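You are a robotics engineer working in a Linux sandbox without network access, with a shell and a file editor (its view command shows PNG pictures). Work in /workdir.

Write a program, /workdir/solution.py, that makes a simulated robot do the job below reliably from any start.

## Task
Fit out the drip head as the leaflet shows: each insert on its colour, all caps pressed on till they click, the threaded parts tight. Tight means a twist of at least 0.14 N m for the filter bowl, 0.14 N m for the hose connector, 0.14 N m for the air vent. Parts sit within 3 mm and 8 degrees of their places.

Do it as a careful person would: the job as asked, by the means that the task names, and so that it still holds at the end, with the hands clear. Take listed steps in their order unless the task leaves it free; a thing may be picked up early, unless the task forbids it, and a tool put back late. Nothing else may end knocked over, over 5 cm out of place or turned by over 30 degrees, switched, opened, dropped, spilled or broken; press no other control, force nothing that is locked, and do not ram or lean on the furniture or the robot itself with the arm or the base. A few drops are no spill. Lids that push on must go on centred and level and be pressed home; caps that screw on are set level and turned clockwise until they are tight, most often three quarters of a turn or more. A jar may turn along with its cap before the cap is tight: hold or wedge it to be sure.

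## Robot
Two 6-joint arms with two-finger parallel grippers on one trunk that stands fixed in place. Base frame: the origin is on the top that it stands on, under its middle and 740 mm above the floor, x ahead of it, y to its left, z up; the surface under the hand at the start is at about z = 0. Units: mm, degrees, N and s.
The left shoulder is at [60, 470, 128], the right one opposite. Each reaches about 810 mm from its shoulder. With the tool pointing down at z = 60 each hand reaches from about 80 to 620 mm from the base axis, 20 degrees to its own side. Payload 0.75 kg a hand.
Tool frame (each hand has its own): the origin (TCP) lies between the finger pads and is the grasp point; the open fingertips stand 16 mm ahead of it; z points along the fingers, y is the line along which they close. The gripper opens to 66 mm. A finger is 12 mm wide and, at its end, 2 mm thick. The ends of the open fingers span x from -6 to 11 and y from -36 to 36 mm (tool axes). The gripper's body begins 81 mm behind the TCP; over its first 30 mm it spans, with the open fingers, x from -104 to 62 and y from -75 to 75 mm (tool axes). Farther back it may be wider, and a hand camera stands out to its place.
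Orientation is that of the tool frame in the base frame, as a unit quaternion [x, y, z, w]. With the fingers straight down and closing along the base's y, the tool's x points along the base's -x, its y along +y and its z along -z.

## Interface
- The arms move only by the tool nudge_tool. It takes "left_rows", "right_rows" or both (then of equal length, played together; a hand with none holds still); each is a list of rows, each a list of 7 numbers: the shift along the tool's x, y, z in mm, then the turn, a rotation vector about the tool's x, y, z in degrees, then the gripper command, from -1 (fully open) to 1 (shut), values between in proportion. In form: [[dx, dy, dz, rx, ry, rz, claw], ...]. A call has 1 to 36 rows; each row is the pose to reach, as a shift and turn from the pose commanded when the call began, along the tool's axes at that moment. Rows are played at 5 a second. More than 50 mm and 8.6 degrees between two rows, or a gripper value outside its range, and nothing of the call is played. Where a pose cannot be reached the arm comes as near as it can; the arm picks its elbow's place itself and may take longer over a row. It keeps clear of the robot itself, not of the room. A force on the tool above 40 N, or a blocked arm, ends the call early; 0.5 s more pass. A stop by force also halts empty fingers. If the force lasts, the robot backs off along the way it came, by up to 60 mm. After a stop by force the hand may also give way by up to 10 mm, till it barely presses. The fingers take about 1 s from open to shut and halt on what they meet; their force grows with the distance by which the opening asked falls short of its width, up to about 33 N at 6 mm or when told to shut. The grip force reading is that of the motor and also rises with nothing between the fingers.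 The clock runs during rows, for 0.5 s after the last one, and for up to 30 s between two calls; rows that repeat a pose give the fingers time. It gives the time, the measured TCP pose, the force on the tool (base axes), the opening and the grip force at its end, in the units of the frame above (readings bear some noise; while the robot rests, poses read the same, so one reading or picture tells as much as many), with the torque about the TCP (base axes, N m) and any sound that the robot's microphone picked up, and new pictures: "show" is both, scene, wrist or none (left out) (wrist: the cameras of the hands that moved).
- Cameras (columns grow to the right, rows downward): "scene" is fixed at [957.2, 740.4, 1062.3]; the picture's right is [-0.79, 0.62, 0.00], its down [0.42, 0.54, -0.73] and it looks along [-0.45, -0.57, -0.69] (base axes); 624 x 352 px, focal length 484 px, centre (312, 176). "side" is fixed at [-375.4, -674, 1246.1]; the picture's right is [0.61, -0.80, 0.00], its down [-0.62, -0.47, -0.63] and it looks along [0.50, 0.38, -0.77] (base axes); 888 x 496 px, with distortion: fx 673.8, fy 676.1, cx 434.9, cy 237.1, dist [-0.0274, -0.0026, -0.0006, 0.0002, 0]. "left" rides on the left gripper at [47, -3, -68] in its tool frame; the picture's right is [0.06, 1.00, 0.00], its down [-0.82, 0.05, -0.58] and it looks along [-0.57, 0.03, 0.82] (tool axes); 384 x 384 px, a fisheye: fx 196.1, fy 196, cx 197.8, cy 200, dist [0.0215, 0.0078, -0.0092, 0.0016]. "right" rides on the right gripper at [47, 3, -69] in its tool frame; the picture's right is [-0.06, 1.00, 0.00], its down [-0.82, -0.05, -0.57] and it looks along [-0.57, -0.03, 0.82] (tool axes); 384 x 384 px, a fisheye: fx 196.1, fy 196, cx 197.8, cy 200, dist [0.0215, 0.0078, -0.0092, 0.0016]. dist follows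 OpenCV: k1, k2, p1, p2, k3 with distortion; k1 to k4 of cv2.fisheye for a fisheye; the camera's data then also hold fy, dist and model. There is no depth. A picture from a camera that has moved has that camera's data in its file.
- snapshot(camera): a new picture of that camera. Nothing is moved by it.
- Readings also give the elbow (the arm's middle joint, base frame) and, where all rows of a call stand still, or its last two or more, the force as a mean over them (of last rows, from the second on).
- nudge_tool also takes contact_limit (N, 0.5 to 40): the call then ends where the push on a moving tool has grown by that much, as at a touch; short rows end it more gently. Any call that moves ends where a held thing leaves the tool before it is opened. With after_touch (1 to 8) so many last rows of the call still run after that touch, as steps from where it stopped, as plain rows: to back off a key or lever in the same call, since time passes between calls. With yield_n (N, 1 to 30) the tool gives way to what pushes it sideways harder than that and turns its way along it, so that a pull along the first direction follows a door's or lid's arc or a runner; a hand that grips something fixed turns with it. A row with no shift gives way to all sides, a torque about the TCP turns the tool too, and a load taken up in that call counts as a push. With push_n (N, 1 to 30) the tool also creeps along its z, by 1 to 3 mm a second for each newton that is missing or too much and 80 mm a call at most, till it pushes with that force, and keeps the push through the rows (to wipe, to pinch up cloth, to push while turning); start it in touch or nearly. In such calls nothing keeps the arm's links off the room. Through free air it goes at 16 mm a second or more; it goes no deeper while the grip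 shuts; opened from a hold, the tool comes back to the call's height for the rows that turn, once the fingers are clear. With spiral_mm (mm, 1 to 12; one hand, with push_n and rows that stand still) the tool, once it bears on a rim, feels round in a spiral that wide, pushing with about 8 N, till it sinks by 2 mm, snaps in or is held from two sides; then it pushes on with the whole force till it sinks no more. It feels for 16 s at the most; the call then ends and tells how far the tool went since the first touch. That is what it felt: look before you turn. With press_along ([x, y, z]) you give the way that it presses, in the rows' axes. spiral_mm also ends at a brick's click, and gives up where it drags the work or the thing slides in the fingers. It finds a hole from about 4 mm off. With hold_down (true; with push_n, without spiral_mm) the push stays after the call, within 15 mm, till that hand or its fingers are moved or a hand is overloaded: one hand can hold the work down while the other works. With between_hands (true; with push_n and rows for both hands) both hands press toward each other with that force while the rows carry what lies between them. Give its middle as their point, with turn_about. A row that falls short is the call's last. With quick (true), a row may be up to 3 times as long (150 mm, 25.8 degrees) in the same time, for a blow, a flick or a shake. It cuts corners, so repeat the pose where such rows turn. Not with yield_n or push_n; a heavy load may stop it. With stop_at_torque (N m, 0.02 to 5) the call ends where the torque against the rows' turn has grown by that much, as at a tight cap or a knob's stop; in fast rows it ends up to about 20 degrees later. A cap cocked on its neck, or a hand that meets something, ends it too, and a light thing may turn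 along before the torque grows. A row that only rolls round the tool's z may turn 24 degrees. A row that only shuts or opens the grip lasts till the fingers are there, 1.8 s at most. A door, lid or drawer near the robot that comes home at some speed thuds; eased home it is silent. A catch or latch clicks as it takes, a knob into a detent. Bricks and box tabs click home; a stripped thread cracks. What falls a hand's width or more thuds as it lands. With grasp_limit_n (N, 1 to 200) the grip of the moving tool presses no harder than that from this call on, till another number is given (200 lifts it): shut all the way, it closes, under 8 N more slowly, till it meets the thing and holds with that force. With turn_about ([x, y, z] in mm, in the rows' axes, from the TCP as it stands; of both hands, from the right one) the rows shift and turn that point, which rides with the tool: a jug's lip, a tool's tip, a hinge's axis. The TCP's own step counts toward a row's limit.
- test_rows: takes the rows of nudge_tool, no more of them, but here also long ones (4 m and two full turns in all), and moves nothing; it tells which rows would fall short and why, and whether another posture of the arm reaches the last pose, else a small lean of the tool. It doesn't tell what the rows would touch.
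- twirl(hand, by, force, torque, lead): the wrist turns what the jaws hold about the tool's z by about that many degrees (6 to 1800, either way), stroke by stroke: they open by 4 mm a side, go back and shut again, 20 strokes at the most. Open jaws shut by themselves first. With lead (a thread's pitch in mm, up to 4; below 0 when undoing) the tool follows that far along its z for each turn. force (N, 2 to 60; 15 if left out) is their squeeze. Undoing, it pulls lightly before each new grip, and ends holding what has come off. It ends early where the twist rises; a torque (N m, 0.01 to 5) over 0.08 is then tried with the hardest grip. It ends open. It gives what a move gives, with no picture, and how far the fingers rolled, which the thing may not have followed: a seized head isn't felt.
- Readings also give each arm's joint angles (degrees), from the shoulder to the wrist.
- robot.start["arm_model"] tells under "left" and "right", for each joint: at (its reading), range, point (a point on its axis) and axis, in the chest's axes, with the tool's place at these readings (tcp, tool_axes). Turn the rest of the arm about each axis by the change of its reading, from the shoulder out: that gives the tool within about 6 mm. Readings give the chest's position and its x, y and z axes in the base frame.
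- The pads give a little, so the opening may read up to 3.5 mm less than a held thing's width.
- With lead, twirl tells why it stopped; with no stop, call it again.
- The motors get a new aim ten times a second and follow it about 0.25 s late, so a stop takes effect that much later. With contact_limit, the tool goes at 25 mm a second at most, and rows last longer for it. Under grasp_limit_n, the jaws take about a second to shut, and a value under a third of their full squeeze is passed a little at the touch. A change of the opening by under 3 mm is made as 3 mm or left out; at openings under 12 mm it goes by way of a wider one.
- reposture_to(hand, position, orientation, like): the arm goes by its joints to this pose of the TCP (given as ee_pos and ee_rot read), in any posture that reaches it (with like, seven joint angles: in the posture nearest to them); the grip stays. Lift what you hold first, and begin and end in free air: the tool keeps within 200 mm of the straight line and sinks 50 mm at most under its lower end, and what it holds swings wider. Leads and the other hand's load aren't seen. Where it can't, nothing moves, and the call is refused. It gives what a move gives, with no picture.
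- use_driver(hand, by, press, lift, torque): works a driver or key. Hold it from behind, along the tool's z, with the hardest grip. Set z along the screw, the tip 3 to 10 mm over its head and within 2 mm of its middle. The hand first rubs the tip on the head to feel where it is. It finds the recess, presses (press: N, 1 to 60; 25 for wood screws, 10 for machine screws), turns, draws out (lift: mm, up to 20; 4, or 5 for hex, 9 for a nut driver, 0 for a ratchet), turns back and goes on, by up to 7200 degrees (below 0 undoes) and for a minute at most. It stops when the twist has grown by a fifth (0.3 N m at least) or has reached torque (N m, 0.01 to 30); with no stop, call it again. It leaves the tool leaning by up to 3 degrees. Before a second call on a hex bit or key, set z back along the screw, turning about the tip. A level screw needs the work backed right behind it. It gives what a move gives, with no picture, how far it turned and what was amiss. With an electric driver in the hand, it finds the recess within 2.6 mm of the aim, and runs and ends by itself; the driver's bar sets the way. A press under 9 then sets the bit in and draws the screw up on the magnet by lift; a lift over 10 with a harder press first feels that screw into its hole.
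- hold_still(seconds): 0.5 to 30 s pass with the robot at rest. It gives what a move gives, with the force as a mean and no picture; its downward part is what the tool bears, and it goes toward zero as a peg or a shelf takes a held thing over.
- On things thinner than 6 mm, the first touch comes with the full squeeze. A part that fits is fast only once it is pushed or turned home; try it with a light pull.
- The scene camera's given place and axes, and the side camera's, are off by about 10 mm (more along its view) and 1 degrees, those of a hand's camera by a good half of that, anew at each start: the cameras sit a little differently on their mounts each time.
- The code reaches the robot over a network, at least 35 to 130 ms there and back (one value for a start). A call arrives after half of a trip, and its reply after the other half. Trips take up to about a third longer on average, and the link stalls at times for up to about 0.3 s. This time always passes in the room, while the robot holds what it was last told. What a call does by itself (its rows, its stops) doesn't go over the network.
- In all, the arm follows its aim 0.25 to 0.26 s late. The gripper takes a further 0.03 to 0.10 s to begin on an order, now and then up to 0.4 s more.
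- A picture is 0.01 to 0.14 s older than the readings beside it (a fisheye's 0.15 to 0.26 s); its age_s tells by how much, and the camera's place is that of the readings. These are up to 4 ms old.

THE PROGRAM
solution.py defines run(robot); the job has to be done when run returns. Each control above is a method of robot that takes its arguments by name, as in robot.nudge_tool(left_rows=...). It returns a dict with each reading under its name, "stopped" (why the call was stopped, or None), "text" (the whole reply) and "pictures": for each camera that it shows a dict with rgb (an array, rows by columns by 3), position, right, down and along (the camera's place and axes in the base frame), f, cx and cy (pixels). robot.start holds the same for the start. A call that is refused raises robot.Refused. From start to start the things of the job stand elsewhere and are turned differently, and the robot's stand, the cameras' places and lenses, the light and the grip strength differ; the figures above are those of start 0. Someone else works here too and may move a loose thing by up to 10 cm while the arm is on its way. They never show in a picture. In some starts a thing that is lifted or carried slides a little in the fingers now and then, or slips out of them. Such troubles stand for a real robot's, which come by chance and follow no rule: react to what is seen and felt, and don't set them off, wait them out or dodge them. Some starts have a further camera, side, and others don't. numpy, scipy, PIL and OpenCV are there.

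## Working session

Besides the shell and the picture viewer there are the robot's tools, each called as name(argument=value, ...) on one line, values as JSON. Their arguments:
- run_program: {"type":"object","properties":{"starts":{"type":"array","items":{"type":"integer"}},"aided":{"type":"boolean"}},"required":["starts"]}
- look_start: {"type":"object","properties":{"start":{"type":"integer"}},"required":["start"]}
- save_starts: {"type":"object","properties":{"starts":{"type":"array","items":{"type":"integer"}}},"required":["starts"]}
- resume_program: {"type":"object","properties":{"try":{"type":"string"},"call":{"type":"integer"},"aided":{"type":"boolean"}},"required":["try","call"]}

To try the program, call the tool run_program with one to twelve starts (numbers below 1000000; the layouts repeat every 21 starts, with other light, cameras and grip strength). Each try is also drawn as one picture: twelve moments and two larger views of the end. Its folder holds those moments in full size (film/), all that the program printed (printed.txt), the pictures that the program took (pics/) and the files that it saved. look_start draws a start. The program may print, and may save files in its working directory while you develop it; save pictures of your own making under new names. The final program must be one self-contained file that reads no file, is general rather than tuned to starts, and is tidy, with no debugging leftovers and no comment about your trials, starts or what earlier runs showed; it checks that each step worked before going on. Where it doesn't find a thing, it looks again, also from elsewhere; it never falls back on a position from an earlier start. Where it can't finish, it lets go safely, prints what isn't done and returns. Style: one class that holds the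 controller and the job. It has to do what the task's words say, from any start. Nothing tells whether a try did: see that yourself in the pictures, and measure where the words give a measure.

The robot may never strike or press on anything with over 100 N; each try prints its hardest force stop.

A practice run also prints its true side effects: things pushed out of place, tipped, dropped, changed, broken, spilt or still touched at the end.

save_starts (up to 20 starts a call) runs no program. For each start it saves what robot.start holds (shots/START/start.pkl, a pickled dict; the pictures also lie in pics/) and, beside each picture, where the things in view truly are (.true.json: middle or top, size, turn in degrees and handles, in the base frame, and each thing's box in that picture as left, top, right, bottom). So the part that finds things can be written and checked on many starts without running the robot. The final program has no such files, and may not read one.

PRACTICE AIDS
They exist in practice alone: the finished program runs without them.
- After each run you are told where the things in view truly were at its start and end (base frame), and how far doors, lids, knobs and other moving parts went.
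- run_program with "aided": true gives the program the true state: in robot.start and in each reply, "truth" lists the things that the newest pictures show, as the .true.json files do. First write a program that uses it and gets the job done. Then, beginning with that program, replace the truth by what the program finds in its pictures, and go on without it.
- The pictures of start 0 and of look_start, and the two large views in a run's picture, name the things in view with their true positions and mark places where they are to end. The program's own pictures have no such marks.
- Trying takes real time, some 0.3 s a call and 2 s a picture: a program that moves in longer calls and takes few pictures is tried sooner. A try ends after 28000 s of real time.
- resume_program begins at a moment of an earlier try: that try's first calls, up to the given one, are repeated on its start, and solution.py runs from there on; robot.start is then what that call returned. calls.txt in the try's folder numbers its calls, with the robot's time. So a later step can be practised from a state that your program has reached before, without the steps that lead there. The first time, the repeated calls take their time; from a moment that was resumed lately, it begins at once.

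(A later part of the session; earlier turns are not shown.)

View /workdir/tmp/a.png

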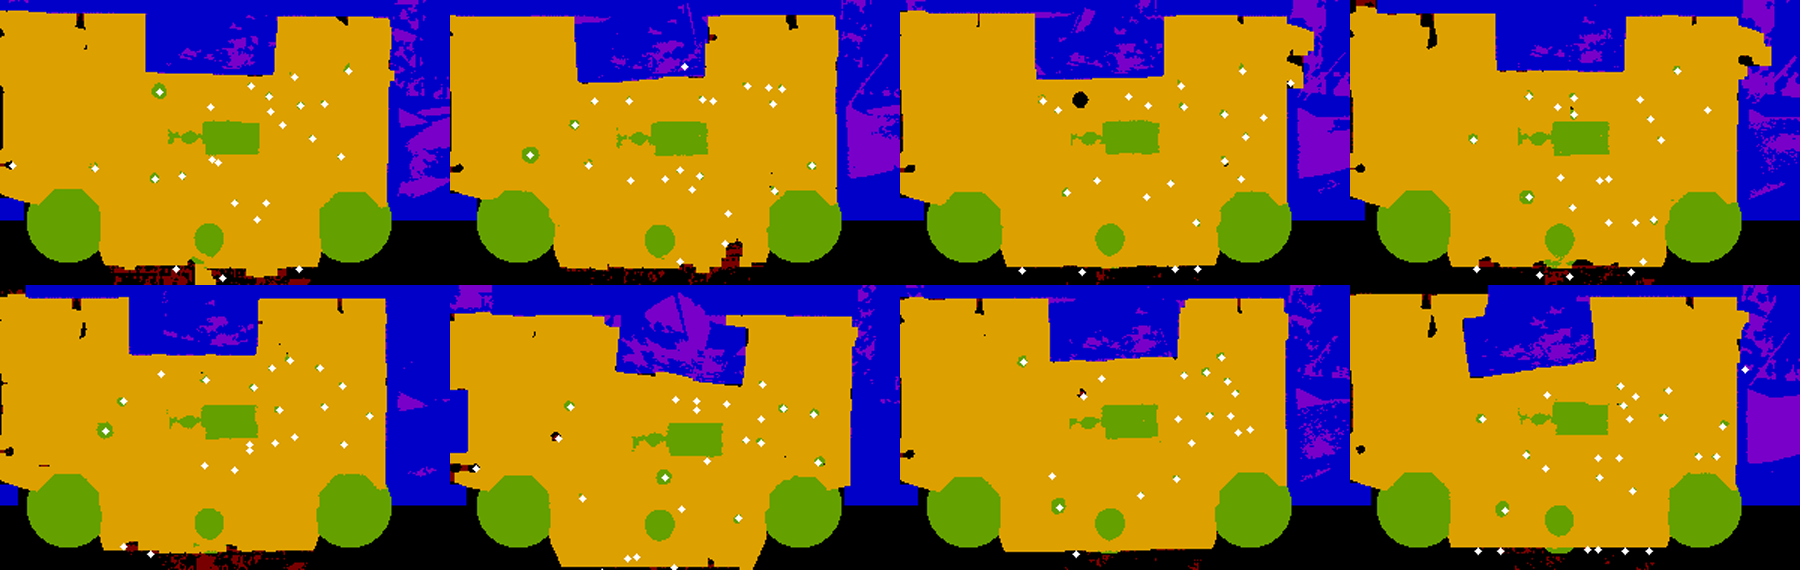

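```bash
cd /workdir && ls && wc -l src/*.py && cat src/a_head.py src/b_math.py
```

```text
__pycache__
build.sh
cam.py
core.py
dev.py
exp_base.py
fit0.py
kin.py
kin2.py
lib0.py
offline.py
pics
runs
shots
solution.py
src
start0
t1.py
t10.py
t11.py
t12.py
t13.py
t14.py
t15.py
t16.py
t17.py
t2.py
t3.py
t4.py
t5.py
t6.py
t7.py
t8.py
t9.py
tmp
   79 src/a_head.py
  300 src/b_math.py
  297 src/c_core.py
   67 src/d_survey.py
  146 src/e_parts.py
  103 src/f_plan.py
  992 total
"""Fits out the drip head: inserts, clear caps, blanking caps, filter screen, bowl, connector and vent.

The hand cameras do all the measuring. The drip head serves as the calibration target for the arms' joint
offsets, the fingers as that for the cameras' mounts. Poses are 4 x 4 matrices; units are mm and degrees.
"""
from types import SimpleNamespace as Record

import cv2
import numpy as np
from scipy.optimize import least_squares
from scipy.spatial.transform import Rotation

HANDS = ("left", "right")
UP = np.array([0.0, 0.0, 1.0])

# The arms: shoulder places, link offsets, joint limits kept by the planner, and the joints' friction play.
SHOULDER = {"left": np.array([60.0, 470.0, 128.0]), "right": np.array([60.0, -470.0, 128.0])}
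JOINT_SIGN = {"left": np.array([-1, 1, 1, -1, 1, -1]), "right": np.ones(6)}
LINKS = np.array([[0, 0, 0], [59.55, 0, 300], [0, 0, 300], [0, 0, 0], [0, 0, 0], [0, 0, 199.8]])
JOINT_LOW = np.array([-150, -90, 26, -120, 12, -165])
JOINT_HIGH = np.array([150, 64, 170, 120, 121, 165])
JOINT_PLAY = np.array([0.08, 1.0, 0.38, 0.12, 0.2, 0.18])
JOINT_STIFFNESS = np.array([80, 430, 227, 20, 37, 10]) * np.pi / 180
FULL_OPENING = 66.0

# A finger's outline as its hand's camera sees it: (from, to, samples), y counted from the half opening.
FINGER_EDGES = [((14.6, 15.18, -15.53), (8.5, 1.85, 14.5), 20),
                ((7.3, 0.25, 14.16), (2.8, 0.24, 13.57), 6),
                ((-3.0, 0.48, 8.6), (-24.1, 6.5, -50.1), 30)]
FINGER_SHADE = [[(8.5, 0.2, 15.5), (0, 0.2, 14), (-33, 9, -76), (-20, 30, -95), (20, 70, -85), (28, 70, -62),
                 (22, 31, -51)],
                [(27, 12, -42), (27, 50, -42), (32, 50, -75), (10, 12, -75)]]
PINCH = (3.5, 0.0, 12.0)

# Colours as they look once the table's wood has been balanced to WOOD.
WOOD = np.array([225.0, 172.0, 100.0])
COLOURS = {"board": (205, 150, 90), "grey": (128, 122, 116), "thread": (95, 90, 85), "dark": (60, 55, 50),
           "red": (205, 55, 45), "blue": (50, 90, 170), "yellow": (225, 185, 45), "clear": (185, 175, 150),
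           "orange": (215, 100, 35), "green": (55, 135, 55), "mesh": (150, 100, 50)}

# The drip head in its own frame: origin on the table under the middle of the outlets, y toward the filter.
OUTLETS = [(x, y, colour) for x, row in ((-28, ("dark", "blue", "red", "yellow")), (28, ("yellow", "dark", "blue", "red")))
           for y, colour in zip((-75, -25, 25, 75), row)]
SOCKET, STUDS = (0, 143.2), {"connector": (-34, 208.7), "vent": (34, 208.7)}
HEAD_CYLINDERS = ([(x, y, r, z0, z1, c) for x, y, colour in OUTLETS
                   for r, z0, z1, c in ((18.5, 38, 39.1, colour), (13.3, 39.1, 46.1, "dark"), (9.7, 46.1, 55.6, "dark"))]
                  + [(*SOCKET, 27.9, 12, 38, "grey"), (*SOCKET, 20.4, 38, 48.9, "thread"), (*SOCKET, 5.8, 48.9, 66, "thread")]
                  + [(*stud, 8.8, 36.7, 50, "grey") for stud in STUDS.values()])
HEAD_BOXES = [((-59.7, -101.5, 12), (59.7, 103.4, 38)), ((-50.1, 194.1, 12), (50.1, 223.5, 36.7)),
              ((-9, 100, 16), (9, 200, 34))]

# The loose parts as stacks of cylinders (radius, from, to, colour), upright on the table.
INSERTS, THREADED = ("red", "blue", "yellow"), ("bowl", "connector", "vent")
SHAPES = {**{colour: [(6, 0, 34, colour)] for colour in INSERTS},
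          "cap": [(13.5, 0, 34, "clear")],
          "blank": [(13.5, 0, 16, "dark")],
          "screen": [(14.5, 0, 6, "red"), (13, 6, 49, "mesh"), (14.5, 49, 55, "red")],
          "bowl": [(27, 0, 12, "dark"), (24, 14, 64, "dark")],
          "connector": [(14.5, 0, 16, "orange"), (7, 20, 46, "orange")],
          "vent": [(14.3, 0, 15, "green"), (13, 17, 34, "green")]}

# Where each part is pinched: the height above its foot, and its width there.
GRIPS = {**{colour: (25, 12) for colour in INSERTS}, "cap": (23, 27), "blank": (8, 27), "screen": (45, 29),
         "bowl": (50, 48), "connector": (9, 29), "vent": (25, 28)}

# Heights of a part's foot on the head: where it first meets its place, and where it is home.
ENTRY = {**{colour: 56 for colour in INSERTS}, "cap": 72, "blank": 56, "screen": 66, "bowl": 50, "connector": 50, "vent": 50}
HOME = {**{colour: 38 for colour in INSERTS}, "cap": 46, "blank": 46, "screen": 40, "bowl": 38, "connector": 37, "vent": 37}

# The robot's own bases and its camera post, as cylinders on the table.
STANDS = ([(*SHOULDER[hand][:2], radius, 0, top) for hand in HANDS for radius, top in ((104, 20), (62, 190))]
          + [(0, 0, 48, 0, 60), (-5, 0, 35, 0, 130), (-30, 0, 35, 0, 400)])
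MAP_CORNER, MAP_CELL, MAP_SIZE = np.array([-150.0, -800.0]), 5.0, (190, 300)

# The part of each shape that shows a tint, where that is not all of it.
KINDS_BY_TINT = {"red": ("red", "screen"), "blue": ("blue",), "yellow": ("yellow",), "orange": ("connector",),
                 "green": ("vent",), "grey": ("cap", "blank", "bowl")}
TINTED = {"cap": [(13.5, 27, 34, "clear")], "screen": [(14.5, 50, 55, "red")]}
BOARD = ((-72, -112, 0), (72, 232, 12))
def turn(rotvec):
    """Rotation matrix of a rotation vector in degrees."""
    return Rotation.from_rotvec(rotvec, degrees=True).as_matrix()


def rotvec(matrix):
    return Rotation.from_matrix(matrix).as_rotvec(degrees=True)


def pose(position=(0, 0, 0), axes=np.eye(3)):
    position, axes = np.asarray(position, float), np.asarray(axes, float)
    out = np.zeros(np.broadcast_shapes(position.shape[:-1], axes.shape[:-2]) + (4, 4))
    out[..., :3, :3], out[..., :3, 3], out[..., 3, 3] = axes, position, 1
    return out


def step(vector):
    """The pose that a shift and a rotation vector, six numbers in all, stand for."""
    vector = np.asarray(vector, float)
    return pose(vector[..., :3], turn(vector[..., 3:]))


def unstep(matrix):
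    return np.concatenate([matrix[..., :3, 3], rotvec(matrix[..., :3, :3])], -1)


def shifted(matrix, shift):
    return pose(matrix[..., :3, 3] + shift, matrix[..., :3, :3])


def carry(matrix, points):
    return np.asarray(points, float) @ matrix[:3, :3].T + matrix[:3, 3]


def unit(vectors):
    return vectors / (np.linalg.norm(vectors, axis=-1, keepdims=True) + 1e-9)


def angle_between(a, b):
    return np.degrees(np.arccos(np.clip(np.sum(unit(a) * unit(b), -1), -1, 1)))


def axis_turn(axis, degrees):
    """Rotation matrices about y (axis 1) or z (axis 2)."""
    c, s = np.cos(np.radians(degrees)), np.sin(np.radians(degrees))
    i, j = (axis + 1) % 3, (axis + 2) % 3
    out = np.zeros(np.shape(degrees) + (3, 3))
    out[..., axis, axis], out[..., i, i], out[..., j, j], out[..., j, i], out[..., i, j] = 1, c, c, s, -s
    return out


def forward(hand, joints):
    """Tool poses at these joint angles."""
    position, axes = SHOULDER[hand], np.eye(3)
    for k, axis in enumerate((2, 1, 1, 2, 1, 2)):
        axes = axes @ axis_turn(axis, joints[..., k])
        position = position + axes @ LINKS[k]
    return pose(position, axes)


def tool_rates(hand, joints, point=(0, 0, 0)):
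    """How far a point of the tool moves for a degree of each joint."""
    places = forward(hand, joints + np.vstack([np.zeros(6), 0.01 * np.eye(6)]))[:, :3] @ (*point, 1)
    return (places[1:] - places[0]) / 0.01


def inverse(hand, tool):
    """Elbow-up joint angles for these tool poses; out of reach, the arm comes out straight."""
    axes = tool[..., :3, :3]
    wrist = tool[..., :3, 3] - LINKS[5, 2] * axes[..., 2] - SHOULDER[hand]
    upper, fore, crank = np.linalg.norm(LINKS[1]), LINKS[2, 2], np.arctan2(LINKS[1, 0], LINKS[1, 2])
    bend = np.arccos(np.clip((np.sum(wrist ** 2, -1) - upper ** 2 - fore ** 2) / (2 * upper * fore), -1, 1))
    lean = (np.arctan2(np.hypot(wrist[..., 0], wrist[..., 1]), wrist[..., 2])
            - np.arctan2(fore * np.sin(bend), upper + fore * np.cos(bend)))
    waist = np.arctan2(wrist[..., 1], wrist[..., 0])
    rest = np.swapaxes(axis_turn(2, np.degrees(waist)) @ axis_turn(1, np.degrees(lean + bend)), -1, -2) @ axes
    return np.degrees(np.stack([waist, lean - crank, bend + crank, np.arctan2(rest[..., 1, 2], rest[..., 0, 2]),
                                np.arccos(np.clip(rest[..., 2, 2], -1, 1)),
                                np.arctan2(rest[..., 2, 1], -rest[..., 2, 0])], -1))


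def joint_margin(hand, tool):
    joints = inverse(hand, tool)
    return np.minimum(joints - JOINT_LOW, JOINT_HIGH - joints).min(-1)


def hand_axes(heading, pitch=0.0):
    """Tool axes with the camera looking toward the heading, and the fingers pitched that way from straight down."""
    return axis_turn(2, heading) @ axis_turn(1, 180 - np.asarray(pitch, float))


def bearing(hand, point):
    return np.degrees(np.arctan2(point[1] - SHOULDER[hand][1], point[0] - SHOULDER[hand][0]))


def project(lens, points):
    """Pixels of points given in the frame of a fisheye camera."""
    off_axis = np.hypot(points[..., 0], points[..., 1]) + 1e-9
    theta = np.arctan2(off_axis, points[..., 2])
    scale = theta * np.polyval([*lens["dist"][::-1], 1], theta ** 2) / off_axis
    return points[..., :2] * scale[..., None] * (lens["f"], lens["fy"]) + (lens["cx"], lens["cy"])


def unproject(lens, pixels):
    flat = (np.asarray(pixels, float) - (lens["cx"], lens["cy"])) / (lens["f"], lens["fy"])
    bent = np.linalg.norm(flat, axis=-1, keepdims=True) + 1e-9
    theta = bent
    for _ in range(4):
        theta = bent / np.polyval([*lens["dist"][::-1], 1], theta ** 2)
    return np.concatenate([flat / bent * np.sin(theta), np.cos(theta)], -1)


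def sample(image, pixels):
    """Bilinear values of an image; zero outside it."""
    flat = np.asarray(pixels, np.float32).reshape(-1, 2)
    padded = np.pad(flat, ((0, 1024 - len(flat) % 1024), (0, 0))).reshape(-1, 1024, 2)
    values = cv2.remap(image, padded, None, cv2.INTER_LINEAR).reshape(-1, *image.shape[2:])
    return values[:len(flat)].reshape(pixels.shape[:-1] + image.shape[2:])


def tints(image):
    """Masks of the colours that matter, in a picture balanced on the table's wood."""
    logs = np.log(image + 8)
    warm, golden, light = logs[..., 0] - logs[..., 1], logs[..., 1] - logs[..., 2], image[..., 1]
    excess = golden - np.interp(light, (60, 170, 210, 250), (0.58, 0.51, 0.45, 0.36))
    sallow = cv2.GaussianBlur(golden - warm, (0, 0), 1)
    sallow -= np.maximum(cv2.medianBlur(np.clip(sallow * 250, 0, 255).astype(np.uint8), 71) / 250, 0.26)
    found = {"red": (warm > 0.5) & (golden < 0.85 * warm + 0.05),
             "orange": (warm > 0.42) & (golden >= 0.85 * warm + 0.05) & (excess > 0.2),
             "yellow": (warm > -0.1) & (warm < 0.42) & (excess > -0.05) & (sallow > np.interp(light, (70, 200), (0.3, 0.1))),
             "green": (warm < -0.12) & (golden > 0.22),
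             "blue": (golden < -0.08) & (warm < 0.1)}
    found["blue"] |= grown(found["blue"], 2) & (excess < -0.25) & (warm < 0.22)
    plain = ~np.any(list(found.values()), 0)
    found["grey"] = plain & ((excess < -0.16) | (light < 50))
    found["wood"] = plain & ~found["grey"]
    return found


def cast(eye, rays, cylinders, boxes=()):
    """Distance, index (-1 for none) and whether it is an end face, of the first solid that each ray meets."""
    solids = np.array([c[:5] for c in cylinders], float)
    rays = np.where(np.abs(rays) < 1e-9, 1e-9, rays)
    offset = eye[:2] - solids[:, :2]
    a, b = np.sum(rays[:, :2] ** 2, 1)[:, None], rays[:, :2] @ offset.T
    root = b * b - a * (np.sum(offset ** 2, 1) - solids[:, 2] ** 2)
    wall_in, wall_out = ((-b + s * np.sqrt(np.maximum(root, 0))) / a for s in (-1, 1))
    low, high = ((solids[:, k] - eye[2]) / rays[:, 2:] for k in (3, 4))
    enter = np.maximum(wall_in, np.minimum(low, high))
    met = (root > 0) & (enter > 0) & (enter < np.minimum(wall_out, np.maximum(low, high)))
    distances, ends = [np.where(met, enter, np.inf)], [enter > wall_in]
    for corners in boxes:
        planes = (np.array(corners)[:, None] - eye) / rays
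        enter = planes.min(0).max(1, keepdims=True)
        distances.append(np.where((enter > 0) & (enter < planes.max(0).min(1, keepdims=True)), enter, np.inf))
        ends.append(planes.min(0)[:, 2:] == enter)
    distances, rows = np.hstack(distances), np.arange(len(rays))
    first = distances.argmin(1)
    nearest = distances[rows, first]
    return nearest, np.where(np.isfinite(nearest), first, -1), np.hstack(ends)[rows, first] | np.isinf(nearest)


def edge_points(eye, cylinders, boxes=(), spacing=2.5):
    """Points, tangents and owners' indices along the rims and the sides of solids as seen from the eye."""
    groups = []
    for k, (x, y, radius, z0, z1, _) in enumerate(cylinders):
        around = np.linspace(0, 2 * np.pi, max(20, int(6.3 * radius / spacing)), endpoint=False)
        spokes = np.c_[np.cos(around), np.sin(around), 0 * around]
        groups += [(radius * spokes + (x, y, z), np.cross(UP, spokes), k) for z in ((z0, z1) if z1 - z0 > 2 else (z1,))]
        graze = np.arccos(min(1, radius / np.hypot(eye[0] - x, eye[1] - y)))
        heights = np.arange(z0 + spacing / 2, z1 - 1, spacing)[:, None] * UP
        for side in np.arctan2(eye[1] - y, eye[0] - x) + np.array([-graze, graze]):
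            groups.append((heights + (x + radius * np.cos(side), y + radius * np.sin(side), 0), 0 * heights + UP, k))
    for k, corners in enumerate(boxes):
        rounding = 2.0
        inner = np.array(corners) + [[rounding], [-rounding]]
        for along, side, level in np.ndindex(2, 2, 2):
            run = np.arange(inner[0, along] + 2, inner[1, along] - 2, 1.8 * spacing)
            points, tangents = np.zeros((2, len(run), 3))
            points[:, along], points[:, 1 - along], points[:, 2] = run, inner[side, 1 - along], inner[level, 2]
            tangents[:, along] = 1
            out = unit(np.cross(points - eye, tangents))
            out *= np.sign(out[:, 1 - along] * (side - 0.5) + out[:, 2] * (level - 0.5))[:, None]
            groups.append((points + rounding * out, tangents, len(cylinders) + k))
    return (np.vstack([g[0] for g in groups]), np.vstack([g[1] for g in groups]),
            np.concatenate([np.full(len(g[0]), g[2]) for g in groups]))


def image_normals(lens, body, points, tangents):
    """Pixels of a body's edge points, and the unit normals of its edges there; the body's pose is in the camera's frame."""
    pixels = project(lens, carry(body, points))
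    along = unit(project(lens, carry(body, points + 0.1 * tangents)) - pixels)
    return pixels, along[:, ::-1] * (-1, 1)


def find_steps(image, pixels, normals, contrasts, reach):
    """Offsets along the normals, and weights, of the nearby colour steps most like the expected contrasts."""
    offsets = np.arange(-reach - 1.5, reach + 1.6, 0.5)
    size = np.linalg.norm(contrasts, axis=1)
    profiles = np.sum(sample(image, pixels[:, None] + offsets[:, None] * normals[:, None]) * unit(contrasts)[:, None], 2)
    slopes, offsets = profiles[:, 4:] - profiles[:, :-4], offsets[2:-2]
    best = (slopes * np.exp(-0.5 * (offsets / reach) ** 2))[:, 1:-1].argmax(1) + 1
    before, peak, after = (slopes[np.arange(len(best)), best + k] for k in (-1, 0, 1))
    found = (peak >= before) & (peak >= after) & (peak > np.maximum(0.2 * size, 5))
    return (offsets[best] + 0.25 * (before - after) / np.minimum(before - 2 * peak + after, -1e-6),
            found * np.clip(peak / 30, 0, 1))


def track(view, body, edges, spread, reaches, pivot=np.eye(4)):
    """Moves a body (posed in the camera's frame) till its edges lie on those of the picture.

    edges(body, reach) gives points, pixels, normals and contrasts. The spread is how far the first pose may be off, as a
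    step in the pivot frame, which is given in the body's.
    """
    prior, moved = np.diag(1 / np.asarray(spread, float) ** 2), np.zeros(6)
    before, after = body @ pivot, np.linalg.inv(pivot)
    information, share, count = np.zeros((6, 6)), 0.0, 0
    for reach in reaches:
        points, pixels, normals, contrasts = edges(before @ step(moved) @ after, reach)
        if len(points) < 8:
            return Record(pose=body, information=np.zeros((6, 6)), share=0.0, count=0, moved=0 * moved)
        offsets, strength = find_steps(view.image, pixels, normals, contrasts, reach)
        goals, points = pixels + offsets[:, None] * normals, carry(after, points)
        for _ in range(3):
            trials = before @ step(moved + np.vstack([np.zeros(6), 0.01 * np.eye(6)]))
            misses = np.array([np.sum((project(view.lens, carry(t, points)) - goals) * normals, 1) for t in trials])
            slopes = (misses[1:] - misses[0]) / 0.01
            weights = strength / (1 + (misses[0] / (reach / 4)) ** 2) / (reach / 2) ** 2
            information = (slopes * weights) @ slopes.T
            moved = moved - np.linalg.solve(information + prior, slopes @ (weights * misses[0]) + prior @ moved)
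        fitting = (strength > 0) & (np.abs(misses[0]) < 0.8)
        share, count = fitting.mean(), int(fitting.sum())
    return Record(pose=before @ step(moved) @ after, information=information, share=share, count=count, moved=moved)


def placed(shape, x=0.0, y=0.0, z=0.0):
    """A part's cylinders with its foot at this point."""
    return [(x, y, radius, z + z0, z + z1, colour) for radius, z0, z1, colour in shape]




def outline(view, body, shape):
    """The pixels round a part that has this pose in the base frame."""
    around = np.linspace(0, 2 * np.pi, 16, endpoint=False)
    rims = np.vstack([np.c_[r * np.cos(around), r * np.sin(around), z + 0 * around] for r, *ends, _ in shape for z in ends])
    return hull(view, carry(body, rims))


def hull(view, points):
    return cv2.convexHull(project(view.lens, carry(np.linalg.inv(view.camera), points)).astype(np.float32))[:, 0]


def paint(mask, corners):
    cv2.fillConvexPoly(mask, np.round(corners * 8).astype(np.int32), 1, shift=3)
    return mask


def grown(mask, pixels):
    return cv2.dilate(mask.astype(np.uint8), cv2.getStructuringElement(cv2.MORPH_ELLIPSE, (2 * pixels + 1,) * 2)) > 0


def resting(kind, spot, floor=0.0, tip=0.0, heading=0.0):
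    """The pose of a part with its middle over the spot: upright, or tipped by 90 or 180 degrees toward the heading."""
    length, radius = SHAPES[kind][-1][2], max(c[0] for c in SHAPES[kind])
    axes = axis_turn(2, heading) @ axis_turn(1, tip)
    return pose((spot[0], spot[1], floor + (radius if tip == 90 else length / 2)) - axes[:, 2] * length / 2, axes)


def middle(part):
    return carry(part.pose, (0, 0, SHAPES[part.kind][-1][2] / 2))


def on_level(view, pixels, height):
    """Where the rays of these pixels meet the level of that height."""
    rays = unproject(view.lens, pixels) @ view.camera[:3, :3].T
    return view.camera[:3, 3] + rays * ((height - view.camera[2, 3]) / np.minimum(rays[..., 2], -1e-3))[..., None]


def spun(body, degrees):
    """The pose turned about its own z."""
    return body @ pose(np.zeros(np.shape(degrees) + (3,)), axis_turn(2, degrees))


def hand_points(opening):
    """Points on the outside of a hand, and the room that each needs round it."""
    share = np.linspace(0, 1, 12)[:, None, None] ** 1.5
    tip, root = (np.array([(x, y, z) for x in np.linspace(*xs, 4) for y in ys])
                 for xs, ys, z in (((-4, 10), (0, 2.5), 15.5), ((-33, 27), (9, 42), -76)))
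    finger = ((1 - share) * tip + share * root).reshape(-1, 3) + (0, opening / 2, 0)
    body = [(x, y, z, 12) for x in np.linspace(-96, 54, 8) for y in np.linspace(-67, 67, 7) for z in (-89, -135)
            if z == -89 or x in (-96, 54) or abs(y) == 67]
    rest = np.array(body + [(47, 0, -76, 24), (0, 0, -150, 50), (0, 0, -200, 50)])
    return np.vstack([finger, finger * (1, -1, 1), rest[:, :3]]), np.r_[np.zeros(2 * len(finger)), rest[:, 3]]


def nominal_hold(kind, slant):
    """A part's pose in the tool's frame, when the tool is pitched by the slant while the part is upright."""
    axes = axis_turn(1, slant - 180)
    return pose(np.subtract((2.0 if kind in THREADED else PINCH[0], *PINCH[1:]), axes[:, 2] * GRIPS[kind][0]), axes)
```

```bash
cd /workdir && cat src/c_core.py
```

```text
class DripHeadJob:
    """The controller of both arms and the job that they do."""

    class Setback(Exception):
        """A step did not work out; it may be tried again."""

    def __init__(self, robot):
        self.robot = robot
        self.reading = robot.start
        self.arms = {hand: self.new_arm(hand) for hand in HANDS}
        self.head = None
        self.sightings = []
        self.fitted = []
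        self.parts = []
        self.wood_seen = np.zeros(MAP_SIZE, bool)
        self.walls = self.table = None
        self.cells = np.stack(np.meshgrid(*map(np.arange, MAP_SIZE), indexing="ij"), -1) * MAP_CELL + MAP_CORNER
        self.chance = np.random.default_rng(0)

    def new_arm(self, hand):
        camera = self.reading["pictures"][hand]
        tool = pose(self.reading[hand + "_ee_pos"], Rotation.from_quat(self.reading[hand + "_ee_rot"]).as_matrix())
        seen = pose(camera["position"], turn(rotvec(np.array([camera["right"], camera["down"], camera["along"]]).T)))
        mount = np.linalg.inv(tool) @ seen
        rays = unproject(camera, np.stack(np.meshgrid(*map(np.arange, camera["rgb"].shape[1::-1])), -1))
        return Record(given_mount=mount, mount=mount, offsets=np.zeros(6), lag=np.zeros(6), local=np.eye(4),
                      opening=FULL_OPENING, held=None, hold=None, rays=rays, finger_fits=[])

    # ------------------------------------------------------------------ motion

    def call(self, name, **arguments):
        reply = getattr(self.robot, name)(**arguments)
        if "left_ee_pos" in reply:
            self.reading = reply
        return reply

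    def joints(self, hand):
        """The joint angles as read, sharpened by the finer reading of the tool's place."""
        coarse = np.delete(np.array(self.reading[hand + "_joint angles"], float), 2) * JOINT_SIGN[hand]
        rates = tool_rates(hand, coarse)
        miss = self.reading[hand + "_ee_pos"] - forward(hand, coarse)[:3, 3]
        return coarse + rates @ np.linalg.solve(rates.T @ rates + 3 * np.eye(3), miss)

    def width(self, hand):
        return self.reading[hand + "_gripper_width"]

    def tool(self, hand):
        """Where the tool truly is: the calibrated arm, corrected by the last look at the head."""
        arm = self.arms[hand]
        return forward(hand, self.joints(hand) + arm.offsets) @ arm.local

    def play(self, hand, poses, opening=None, rest=0, push=None, **options):
        """Sends one row for each true pose, leading each joint by its friction play.

        With push (N), the joints are led further, by as much as presses straight down that hard at the last row.
        """
        arm = self.arms[hand]
        if opening is not None:
            arm.opening = float(np.clip(opening, 0, FULL_OPENING))
        now = self.joints(hand)
        path = inverse(hand, np.array(poses) @ np.linalg.inv(arm.local)) - arm.offsets
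        lag, aims = np.clip(arm.lag, -JOINT_PLAY, JOINT_PLAY), []
        for change, joints in zip(np.diff(path, axis=0, prepend=now[None]), path):
            lag = np.clip(lag + change * np.maximum(JOINT_PLAY / 0.1, 1), -JOINT_PLAY, JOINT_PLAY)
            aims.append(joints + lag)
        if push is not None:
            torques = -np.degrees(tool_rates(hand, path[-1], PINCH)[:, 2]) / 1000
            aims = [aim + force * torques / JOINT_STIFFNESS for aim, force in zip(aims, np.broadcast_to(push, len(aims)))]
        aims += aims[-1:] * rest
        rows = unstep(np.linalg.inv(forward(hand, now + arm.lag)) @ forward(hand, np.array(aims)))
        claw = 1 - 2 * arm.opening / FULL_OPENING
        reply = self.call("nudge_tool", **{hand + "_rows": [[*row.tolist(), claw] for row in rows]}, **options)
        arm.lag = aims[-1] - self.joints(hand)
        if push is None or reply["stopped"]:
            arm.lag = np.clip(arm.lag, -JOINT_PLAY, JOINT_PLAY)
        return reply

    def between(self, start, goal, stride, swing=6.5):
        """Poses along the straight way, the start left out."""
        shift, spin = goal[:3, 3] - start[:3, 3], rotvec(goal[:3, :3] @ start[:3, :3].T)
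        count = int(max(1, np.ceil(np.linalg.norm(shift) / stride), np.ceil(np.linalg.norm(spin) / swing)))
        return [pose(start[:3, 3] + k / count * shift, turn(k / count * spin) @ start[:3, :3]) for k in range(1, count + 1)]

    def go(self, hand, *goals, stride=38.0, opening=None, look=False):
        """Moves through the goals in free air; gives the view from the last one if asked to look."""
        poses = [self.tool(hand)]
        for goal in goals:
            poses += self.between(poses[-1], goal, stride)
        return self.follow(hand, poses[1:], opening, look)

    def follow(self, hand, poses, opening=None, look=False):
        batches = [poses[k:k + 32] for k in range(0, len(poses), 32)]
        for batch in batches:
            last = batch is batches[-1]
            options = {"show": "wrist", "rest": 1} if look and last else {}
            reply = self.play(hand, batch, opening, **options)
            if reply["stopped"]:
                raise self.Setback(f"the {hand} hand was stopped: {reply['stopped']}")
            if np.linalg.norm(self.tool(hand)[:3, 3] - batch[-1][:3, 3]) > 30:
                raise self.Setback(f"the {hand} hand fell short of its goal")
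        return self.view(hand, reply) if look else None

    def sweep(self, hand, start, goal):
        """Poses along the joints' even way between two poses, without the sag of that way."""
        joints = inverse(hand, np.array([start, goal]))
        for count in range(1, 200):
            share = np.linspace(0, 1, count + 1)
            poses = forward(hand, joints[0] + share[:, None] * (joints[1] - joints[0]))
            poses[:, 2, 3] = np.maximum(poses[:, 2, 3], np.interp(share, (0, 1), (start[2, 3], goal[2, 3])))
            strides = unstep(np.linalg.inv(poses[:-1]) @ poses[1:])
            if np.linalg.norm(strides[:, :3], axis=1).max() < 36 and np.linalg.norm(strides[:, 3:], axis=1).max() < 7:
                break
        return [*poses[1:-1], goal]

    def raised(self, hand, low, height):
        """The pose above this one at the height, or as near to that as the arm reaches."""
        ladder = shifted(low, np.linspace(max(0, height - low[2, 3]), 0, 20)[:, None] * UP)
        reached = joint_margin(hand, ladder) > 5
        return ladder[reached.argmax()] if reached.any() else low

    def travel(self, hand, goal, opening=None, look=False):
        """Moves up, over all things and down to the goal, drawing the arm in where the way is narrow."""
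        arm, start = self.arms[hand], self.tool(hand)
        height = max([66] + [c[4] for c in self.head_solids()]) + 40 + (GRIPS[arm.held.kind][0] if arm.held else 0)
        ways = []
        if np.linalg.norm((goal - start)[:2, 3]) < 15 and np.linalg.norm(rotvec(goal[:3, :3] @ start[:3, :3].T)) < 12:
            return self.go(hand, goal, stride=20, opening=opening, look=look)
        for higher, nearer in ((0, 0), (0, 60), (60, 0), (60, 130), (130, 130)):
            above_start, above_goal = (self.raised(hand, end, height + higher) for end in (start, goal))
            over = self.sweep(hand, above_start, above_goal)
            if nearer:
                via = over[(len(over) - 1) // 2]
                via = shifted(via, nearer * unit((SHOULDER[hand] - via[:3, 3]) * (1, 1, 0)))
                if joint_margin(hand, via) < 0:
                    continue
                over = self.sweep(hand, above_start, via) + self.sweep(hand, via, above_goal)
            up = self.between(start, above_start, 30) if above_start[2, 3] > start[2, 3] + 8 else []
            down = self.between(above_goal, goal, 25) if above_goal[2, 3] > goal[2, 3] else []
            ways.append((self.clearance(np.array(over), arm.opening, arm.held, carried=arm.hold).min(), up + over + down))
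            if ways[-1][0] > 15:
                break
        return self.follow(hand, max(ways, key=lambda way: way[0])[1], opening, look)

    def grip(self, hand, opening, rest=0, **options):
        arm = self.arms[hand]
        arm.opening = float(np.clip(opening, 0, FULL_OPENING))
        row = [0.0] * 6 + [1 - 2 * arm.opening / FULL_OPENING]
        return self.call("nudge_tool", **{hand + "_rows": [row] * (1 + rest)}, **options)

    # ------------------------------------------------------------------ pictures

    def snap(self, hand):
        return self.view(hand, self.call("snapshot", camera=hand))

    def view(self, hand, reply):
        """A hand camera's picture, balanced on the table's wood, with the arm's state at that time."""
        arm, lens = self.arms[hand], reply["pictures"][hand]
        image = cv2.GaussianBlur(lens["rgb"].astype(np.float32), (0, 0), 0.5)
        view = Record(hand=hand, lens=lens, image=image, joints=self.joints(hand), width=self.width(hand),
                      camera=self.tool(hand) @ arm.mount)
        view.free = self.past_the_hand(view)
        red, green, blue = image[view.free > 0].T
        woody = (red > 1.1 * green) & (red < 1.6 * green) & (green > 1.15 * blue) & (green < 2.4 * blue) & (red > 90)
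        if woody.sum() > 500:
            image *= (WOOD / np.median(image[view.free > 0][woody], 0)).astype(np.float32)
        view.tints = tints(image)
        return view

    def past_the_hand(self, view):
        """1 where the picture shows something other than the lens's rim or the gripper."""
        arm = self.arms[view.hand]
        shade = ((arm.rays[..., 2] < 0.47) | (arm.rays @ arm.mount[2, :3] < 0.1)).astype(np.uint8)
        for side in (-1, 1):
            for corners in FINGER_SHADE:
                rim = np.concatenate(np.linspace(corners, np.roll(corners, -1, 0), 8, endpoint=False, axis=1))
                rim = (rim + (0, view.width / 2, 0)) * (1, side, 1)
                cv2.fillPoly(shade, [project(view.lens, carry(np.linalg.inv(arm.mount), rim)).round().astype(np.int32)], 1)
        shade[[0, -1]] = shade[:, [0, -1]] = 1
        return 1 - cv2.dilate(shade, np.ones((5, 5), np.uint8)).astype(np.float32)

    # ------------------------------------------------------------------ calibration

    def measure_mount(self, view):
        """Finds where the camera sits on its hand from the outlines of the empty fingers."""
        arm = self.arms[view.hand]
        points = np.vstack([np.linspace(a, b, n) for a, b, n in FINGER_EDGES]) + (0, view.width / 2, 0)
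        tangents = np.vstack([np.tile(unit(np.subtract(b, a)), (n, 1)) for a, b, n in FINGER_EDGES])
        points, tangents = np.vstack([points, points * (1, -1, 1)]), np.vstack([tangents, tangents * (-1, 1, -1)])

        def edges(body, _=None):
            return (points, *image_normals(view.lens, body, points, tangents), np.full((len(points), 3), 60.0))

        origin = pose(arm.given_mount[:3, 3])
        guesses = np.stack(np.meshgrid(*(np.arange(-n, n + 1, 3.0) for n in (15, 12, 21))), -1).reshape(-1, 3)
        pixels = project(view.lens, (points - origin[:3, 3] - guesses[:, None]) @ arm.given_mount[:3, :3])
        across, light = 4 * edges(np.linalg.inv(arm.given_mount))[2], np.log(view.image.mean(2) + 30)
        support = np.clip(sample(light, pixels + across) - sample(light, pixels - across), -0.7, 0.7).sum(1)
        guess = shifted(arm.given_mount, guesses[support.argmax()])
        fit = track(view, np.linalg.inv(guess), edges, (6, 6, 6, 0.6, 0.6, 0.6), (6, 4, 3, 2, 2), origin)
        if fit.share < 0.5:
            return False
        arm.finger_fits.append((np.linalg.inv(fit.pose), origin, self.weights(fit.information, 0.15, 0.2)))
        if len(arm.finger_fits) == 1:
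            arm.mount = arm.finger_fits[0][0]
        return True

    @staticmethod
    def weights(information, shift, swing):
        """Whitens the misses of a fitted pose, allowing for this much error of the model as well."""
        spread = np.linalg.inv(information + 1e-4 * np.eye(6)) + np.diag([shift ** 2] * 3 + [swing ** 2] * 3)
        return np.linalg.cholesky(np.linalg.inv(spread)).T

    def head_solids(self):
        return HEAD_CYLINDERS + [c for part in self.fitted for c in placed(SHAPES[part.kind], *part.seat)]

    def head_edges(self, view, body):
        cylinders = self.head_solids()
        eye, axes = np.linalg.inv(body)[:3, 3], body[:3, :3]
        points, tangents, owners = edge_points(eye, HEAD_CYLINDERS, HEAD_BOXES[:2])
        on_box = owners >= len(HEAD_CYLINDERS)
        owners = owners + on_box * (len(cylinders) - len(HEAD_CYLINDERS))
        pixels, normals = image_normals(view.lens, body, points, tangents)
        keep = sample(view.free, pixels) > 0.99
        points, pixels, normals, owners, on_box = (a[keep] for a in (points, pixels, normals, owners, on_box))
        paints = np.array([COLOURS[c[5]] for c in cylinders] + [COLOURS["grey"]] * len(HEAD_BOXES) + [COLOURS["board"]])
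        hits = [cast(eye, unproject(view.lens, pixels + s * normals) @ axes, cylinders, HEAD_BOXES) for s in (-2.2, -0.6, 0.6, 2.2)]
        colours = [paints[index] * np.where(end, 1, 0.72)[:, None] for _, index, end in hits]
        distance = np.linalg.norm(points - eye, axis=1)
        seen = (((hits[1][1] == owners) | (hits[2][1] == owners)) & (np.minimum(hits[1][0], hits[2][0]) > distance - 7)
                & np.all([(h[1] < len(HEAD_CYLINDERS)) | (h[1] >= len(cylinders)) for h in hits], 0))
        plain = np.all(colours[0] == colours[1], 1) & np.all(colours[2] == colours[3], 1)
        contrasts = colours[3] - colours[0]
        size = np.linalg.norm(contrasts, axis=1)
        keep = seen & np.where(on_box, size > 80, plain & (size > 28))
        return points[keep], pixels[keep], normals[keep], contrasts[keep]

    def sight_head(self, view, rough=False, head=None):
        """Measures the camera's pose against the head; what the arm's model lacks becomes its local correction."""
        arm = self.arms[view.hand]
        modelled = forward(view.hand, view.joints + arm.offsets)
        body = np.linalg.inv(modelled @ arm.mount) @ (self.head if head is None else head)
        spread, reaches = ((12, 12, 12, 4, 4, 4), (10, 8, 6, 4, 3, 2, 2)) if rough else ((2, 2, 2, 0.5, 0.5, 0.5), (5, 3, 2))
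        fit = track(view, body, lambda b, _: self.head_edges(view, b), spread, reaches, np.linalg.inv(body))
        if fit.count < 50 or fit.share < 0.45:
            return None
        view.camera = self.head @ np.linalg.inv(fit.pose)
        arm.local = np.linalg.inv(modelled) @ view.camera @ np.linalg.inv(arm.mount)
        return Record(hand=view.hand, joints=view.joints, head=fit.pose, weights=self.weights(fit.information, 0.6, 0.2),
                      count=fit.count, share=fit.share)

    def calibrate(self):
        """Solves for the head's place, the joint offsets and the cameras' mounts from all sightings."""
        def unpack(x):
            return pose((x[0], x[1], 0), axis_turn(2, x[2])), dict(zip(HANDS, x[3:].reshape(2, 12)))

        def mount(hand, errors):
            given = self.arms[hand].given_mount
            return pose(given[:3, 3] + errors[6:9], turn(errors[9:]) @ given[:3, :3])

        def misses(x):
            head, errors = unpack(x)
            out = []
            for hand, arm in self.arms.items():
                out.append(errors[hand] / (1.1, 0.6, 0.6, 2.5, 2, 2.5, 6, 6, 9, 0.5, 0.5, 0.5))
                for measured, origin, weights in arm.finger_fits:
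                    out.append(weights @ unstep(np.linalg.inv(origin) @ measured @ np.linalg.inv(mount(hand, errors[hand])) @ origin))
                own = [s for s in self.sightings if s.hand == hand]
                if own:
                    cameras = forward(hand, np.array([s.joints for s in own]) + errors[hand][:6]) @ mount(hand, errors[hand])
                    gaps = unstep(np.linalg.inv(cameras) @ head @ np.linalg.inv([s.head for s in own]))
                    out.append(np.einsum("nij,nj->ni", [s.weights for s in own], gaps).ravel())
            return np.concatenate(out)

        start = [*self.head[:2, 3], rotvec(self.head[:3, :3])[2]]
        for arm in self.arms.values():
            start += [*arm.offsets, *(arm.mount - arm.given_mount)[:3, 3], *rotvec(arm.mount[:3, :3] @ arm.given_mount[:3, :3].T)]
        self.head, errors = unpack(least_squares(misses, start, loss="soft_l1", f_scale=2, max_nfev=12).x)
        for hand, arm in self.arms.items():
            arm.offsets, arm.mount, arm.local = errors[hand][:6], mount(hand, errors[hand]), np.eye(4)

    def spot_head(self, view):
        """The head's rough pose, from its pattern of coloured rings; None if it is not in view."""
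        cell, half = 3.0, 150
        grid = np.stack(np.meshgrid(*[np.arange(-half, half) * cell] * 2, indexing="ij"), -1) + view.camera[:2, 3]
        pixels = project(view.lens, carry(np.linalg.inv(view.camera), np.dstack([grid, np.full(grid.shape[:2], 39.0)])))
        maps = {c: cv2.GaussianBlur(sample(view.tints[c] * view.free, pixels), (0, 0), 2.5)
                for c in ("red", "blue", "yellow", "grey")}
        marks = [(x, y, c) for x, y, c in OUTLETS if c != "dark"] + [(0, y, "grey") for y in (-50, 0, 50)]
        best = (0.0, None)
        for heading in range(0, 360, 4):
            axes = axis_turn(2, heading)
            support = sum(np.minimum(np.roll(maps[c], np.round(-axes[:2, :2] @ (x, y) / cell).astype(int), (0, 1)), 0.2)
                          for x, y, c in marks) + 0.2 * sum(
                np.roll(maps[c], np.round(-axes[:2, :2] @ (x, y) / cell).astype(int), (0, 1)) for x, y, c in marks[:6])
            if support.max() > best[0]:
                best = (support.max(), pose((*grid[np.unravel_index(support.argmax(), support.shape)], 0), axes))
        return best[1] if best[0] > 1.1 else None
```

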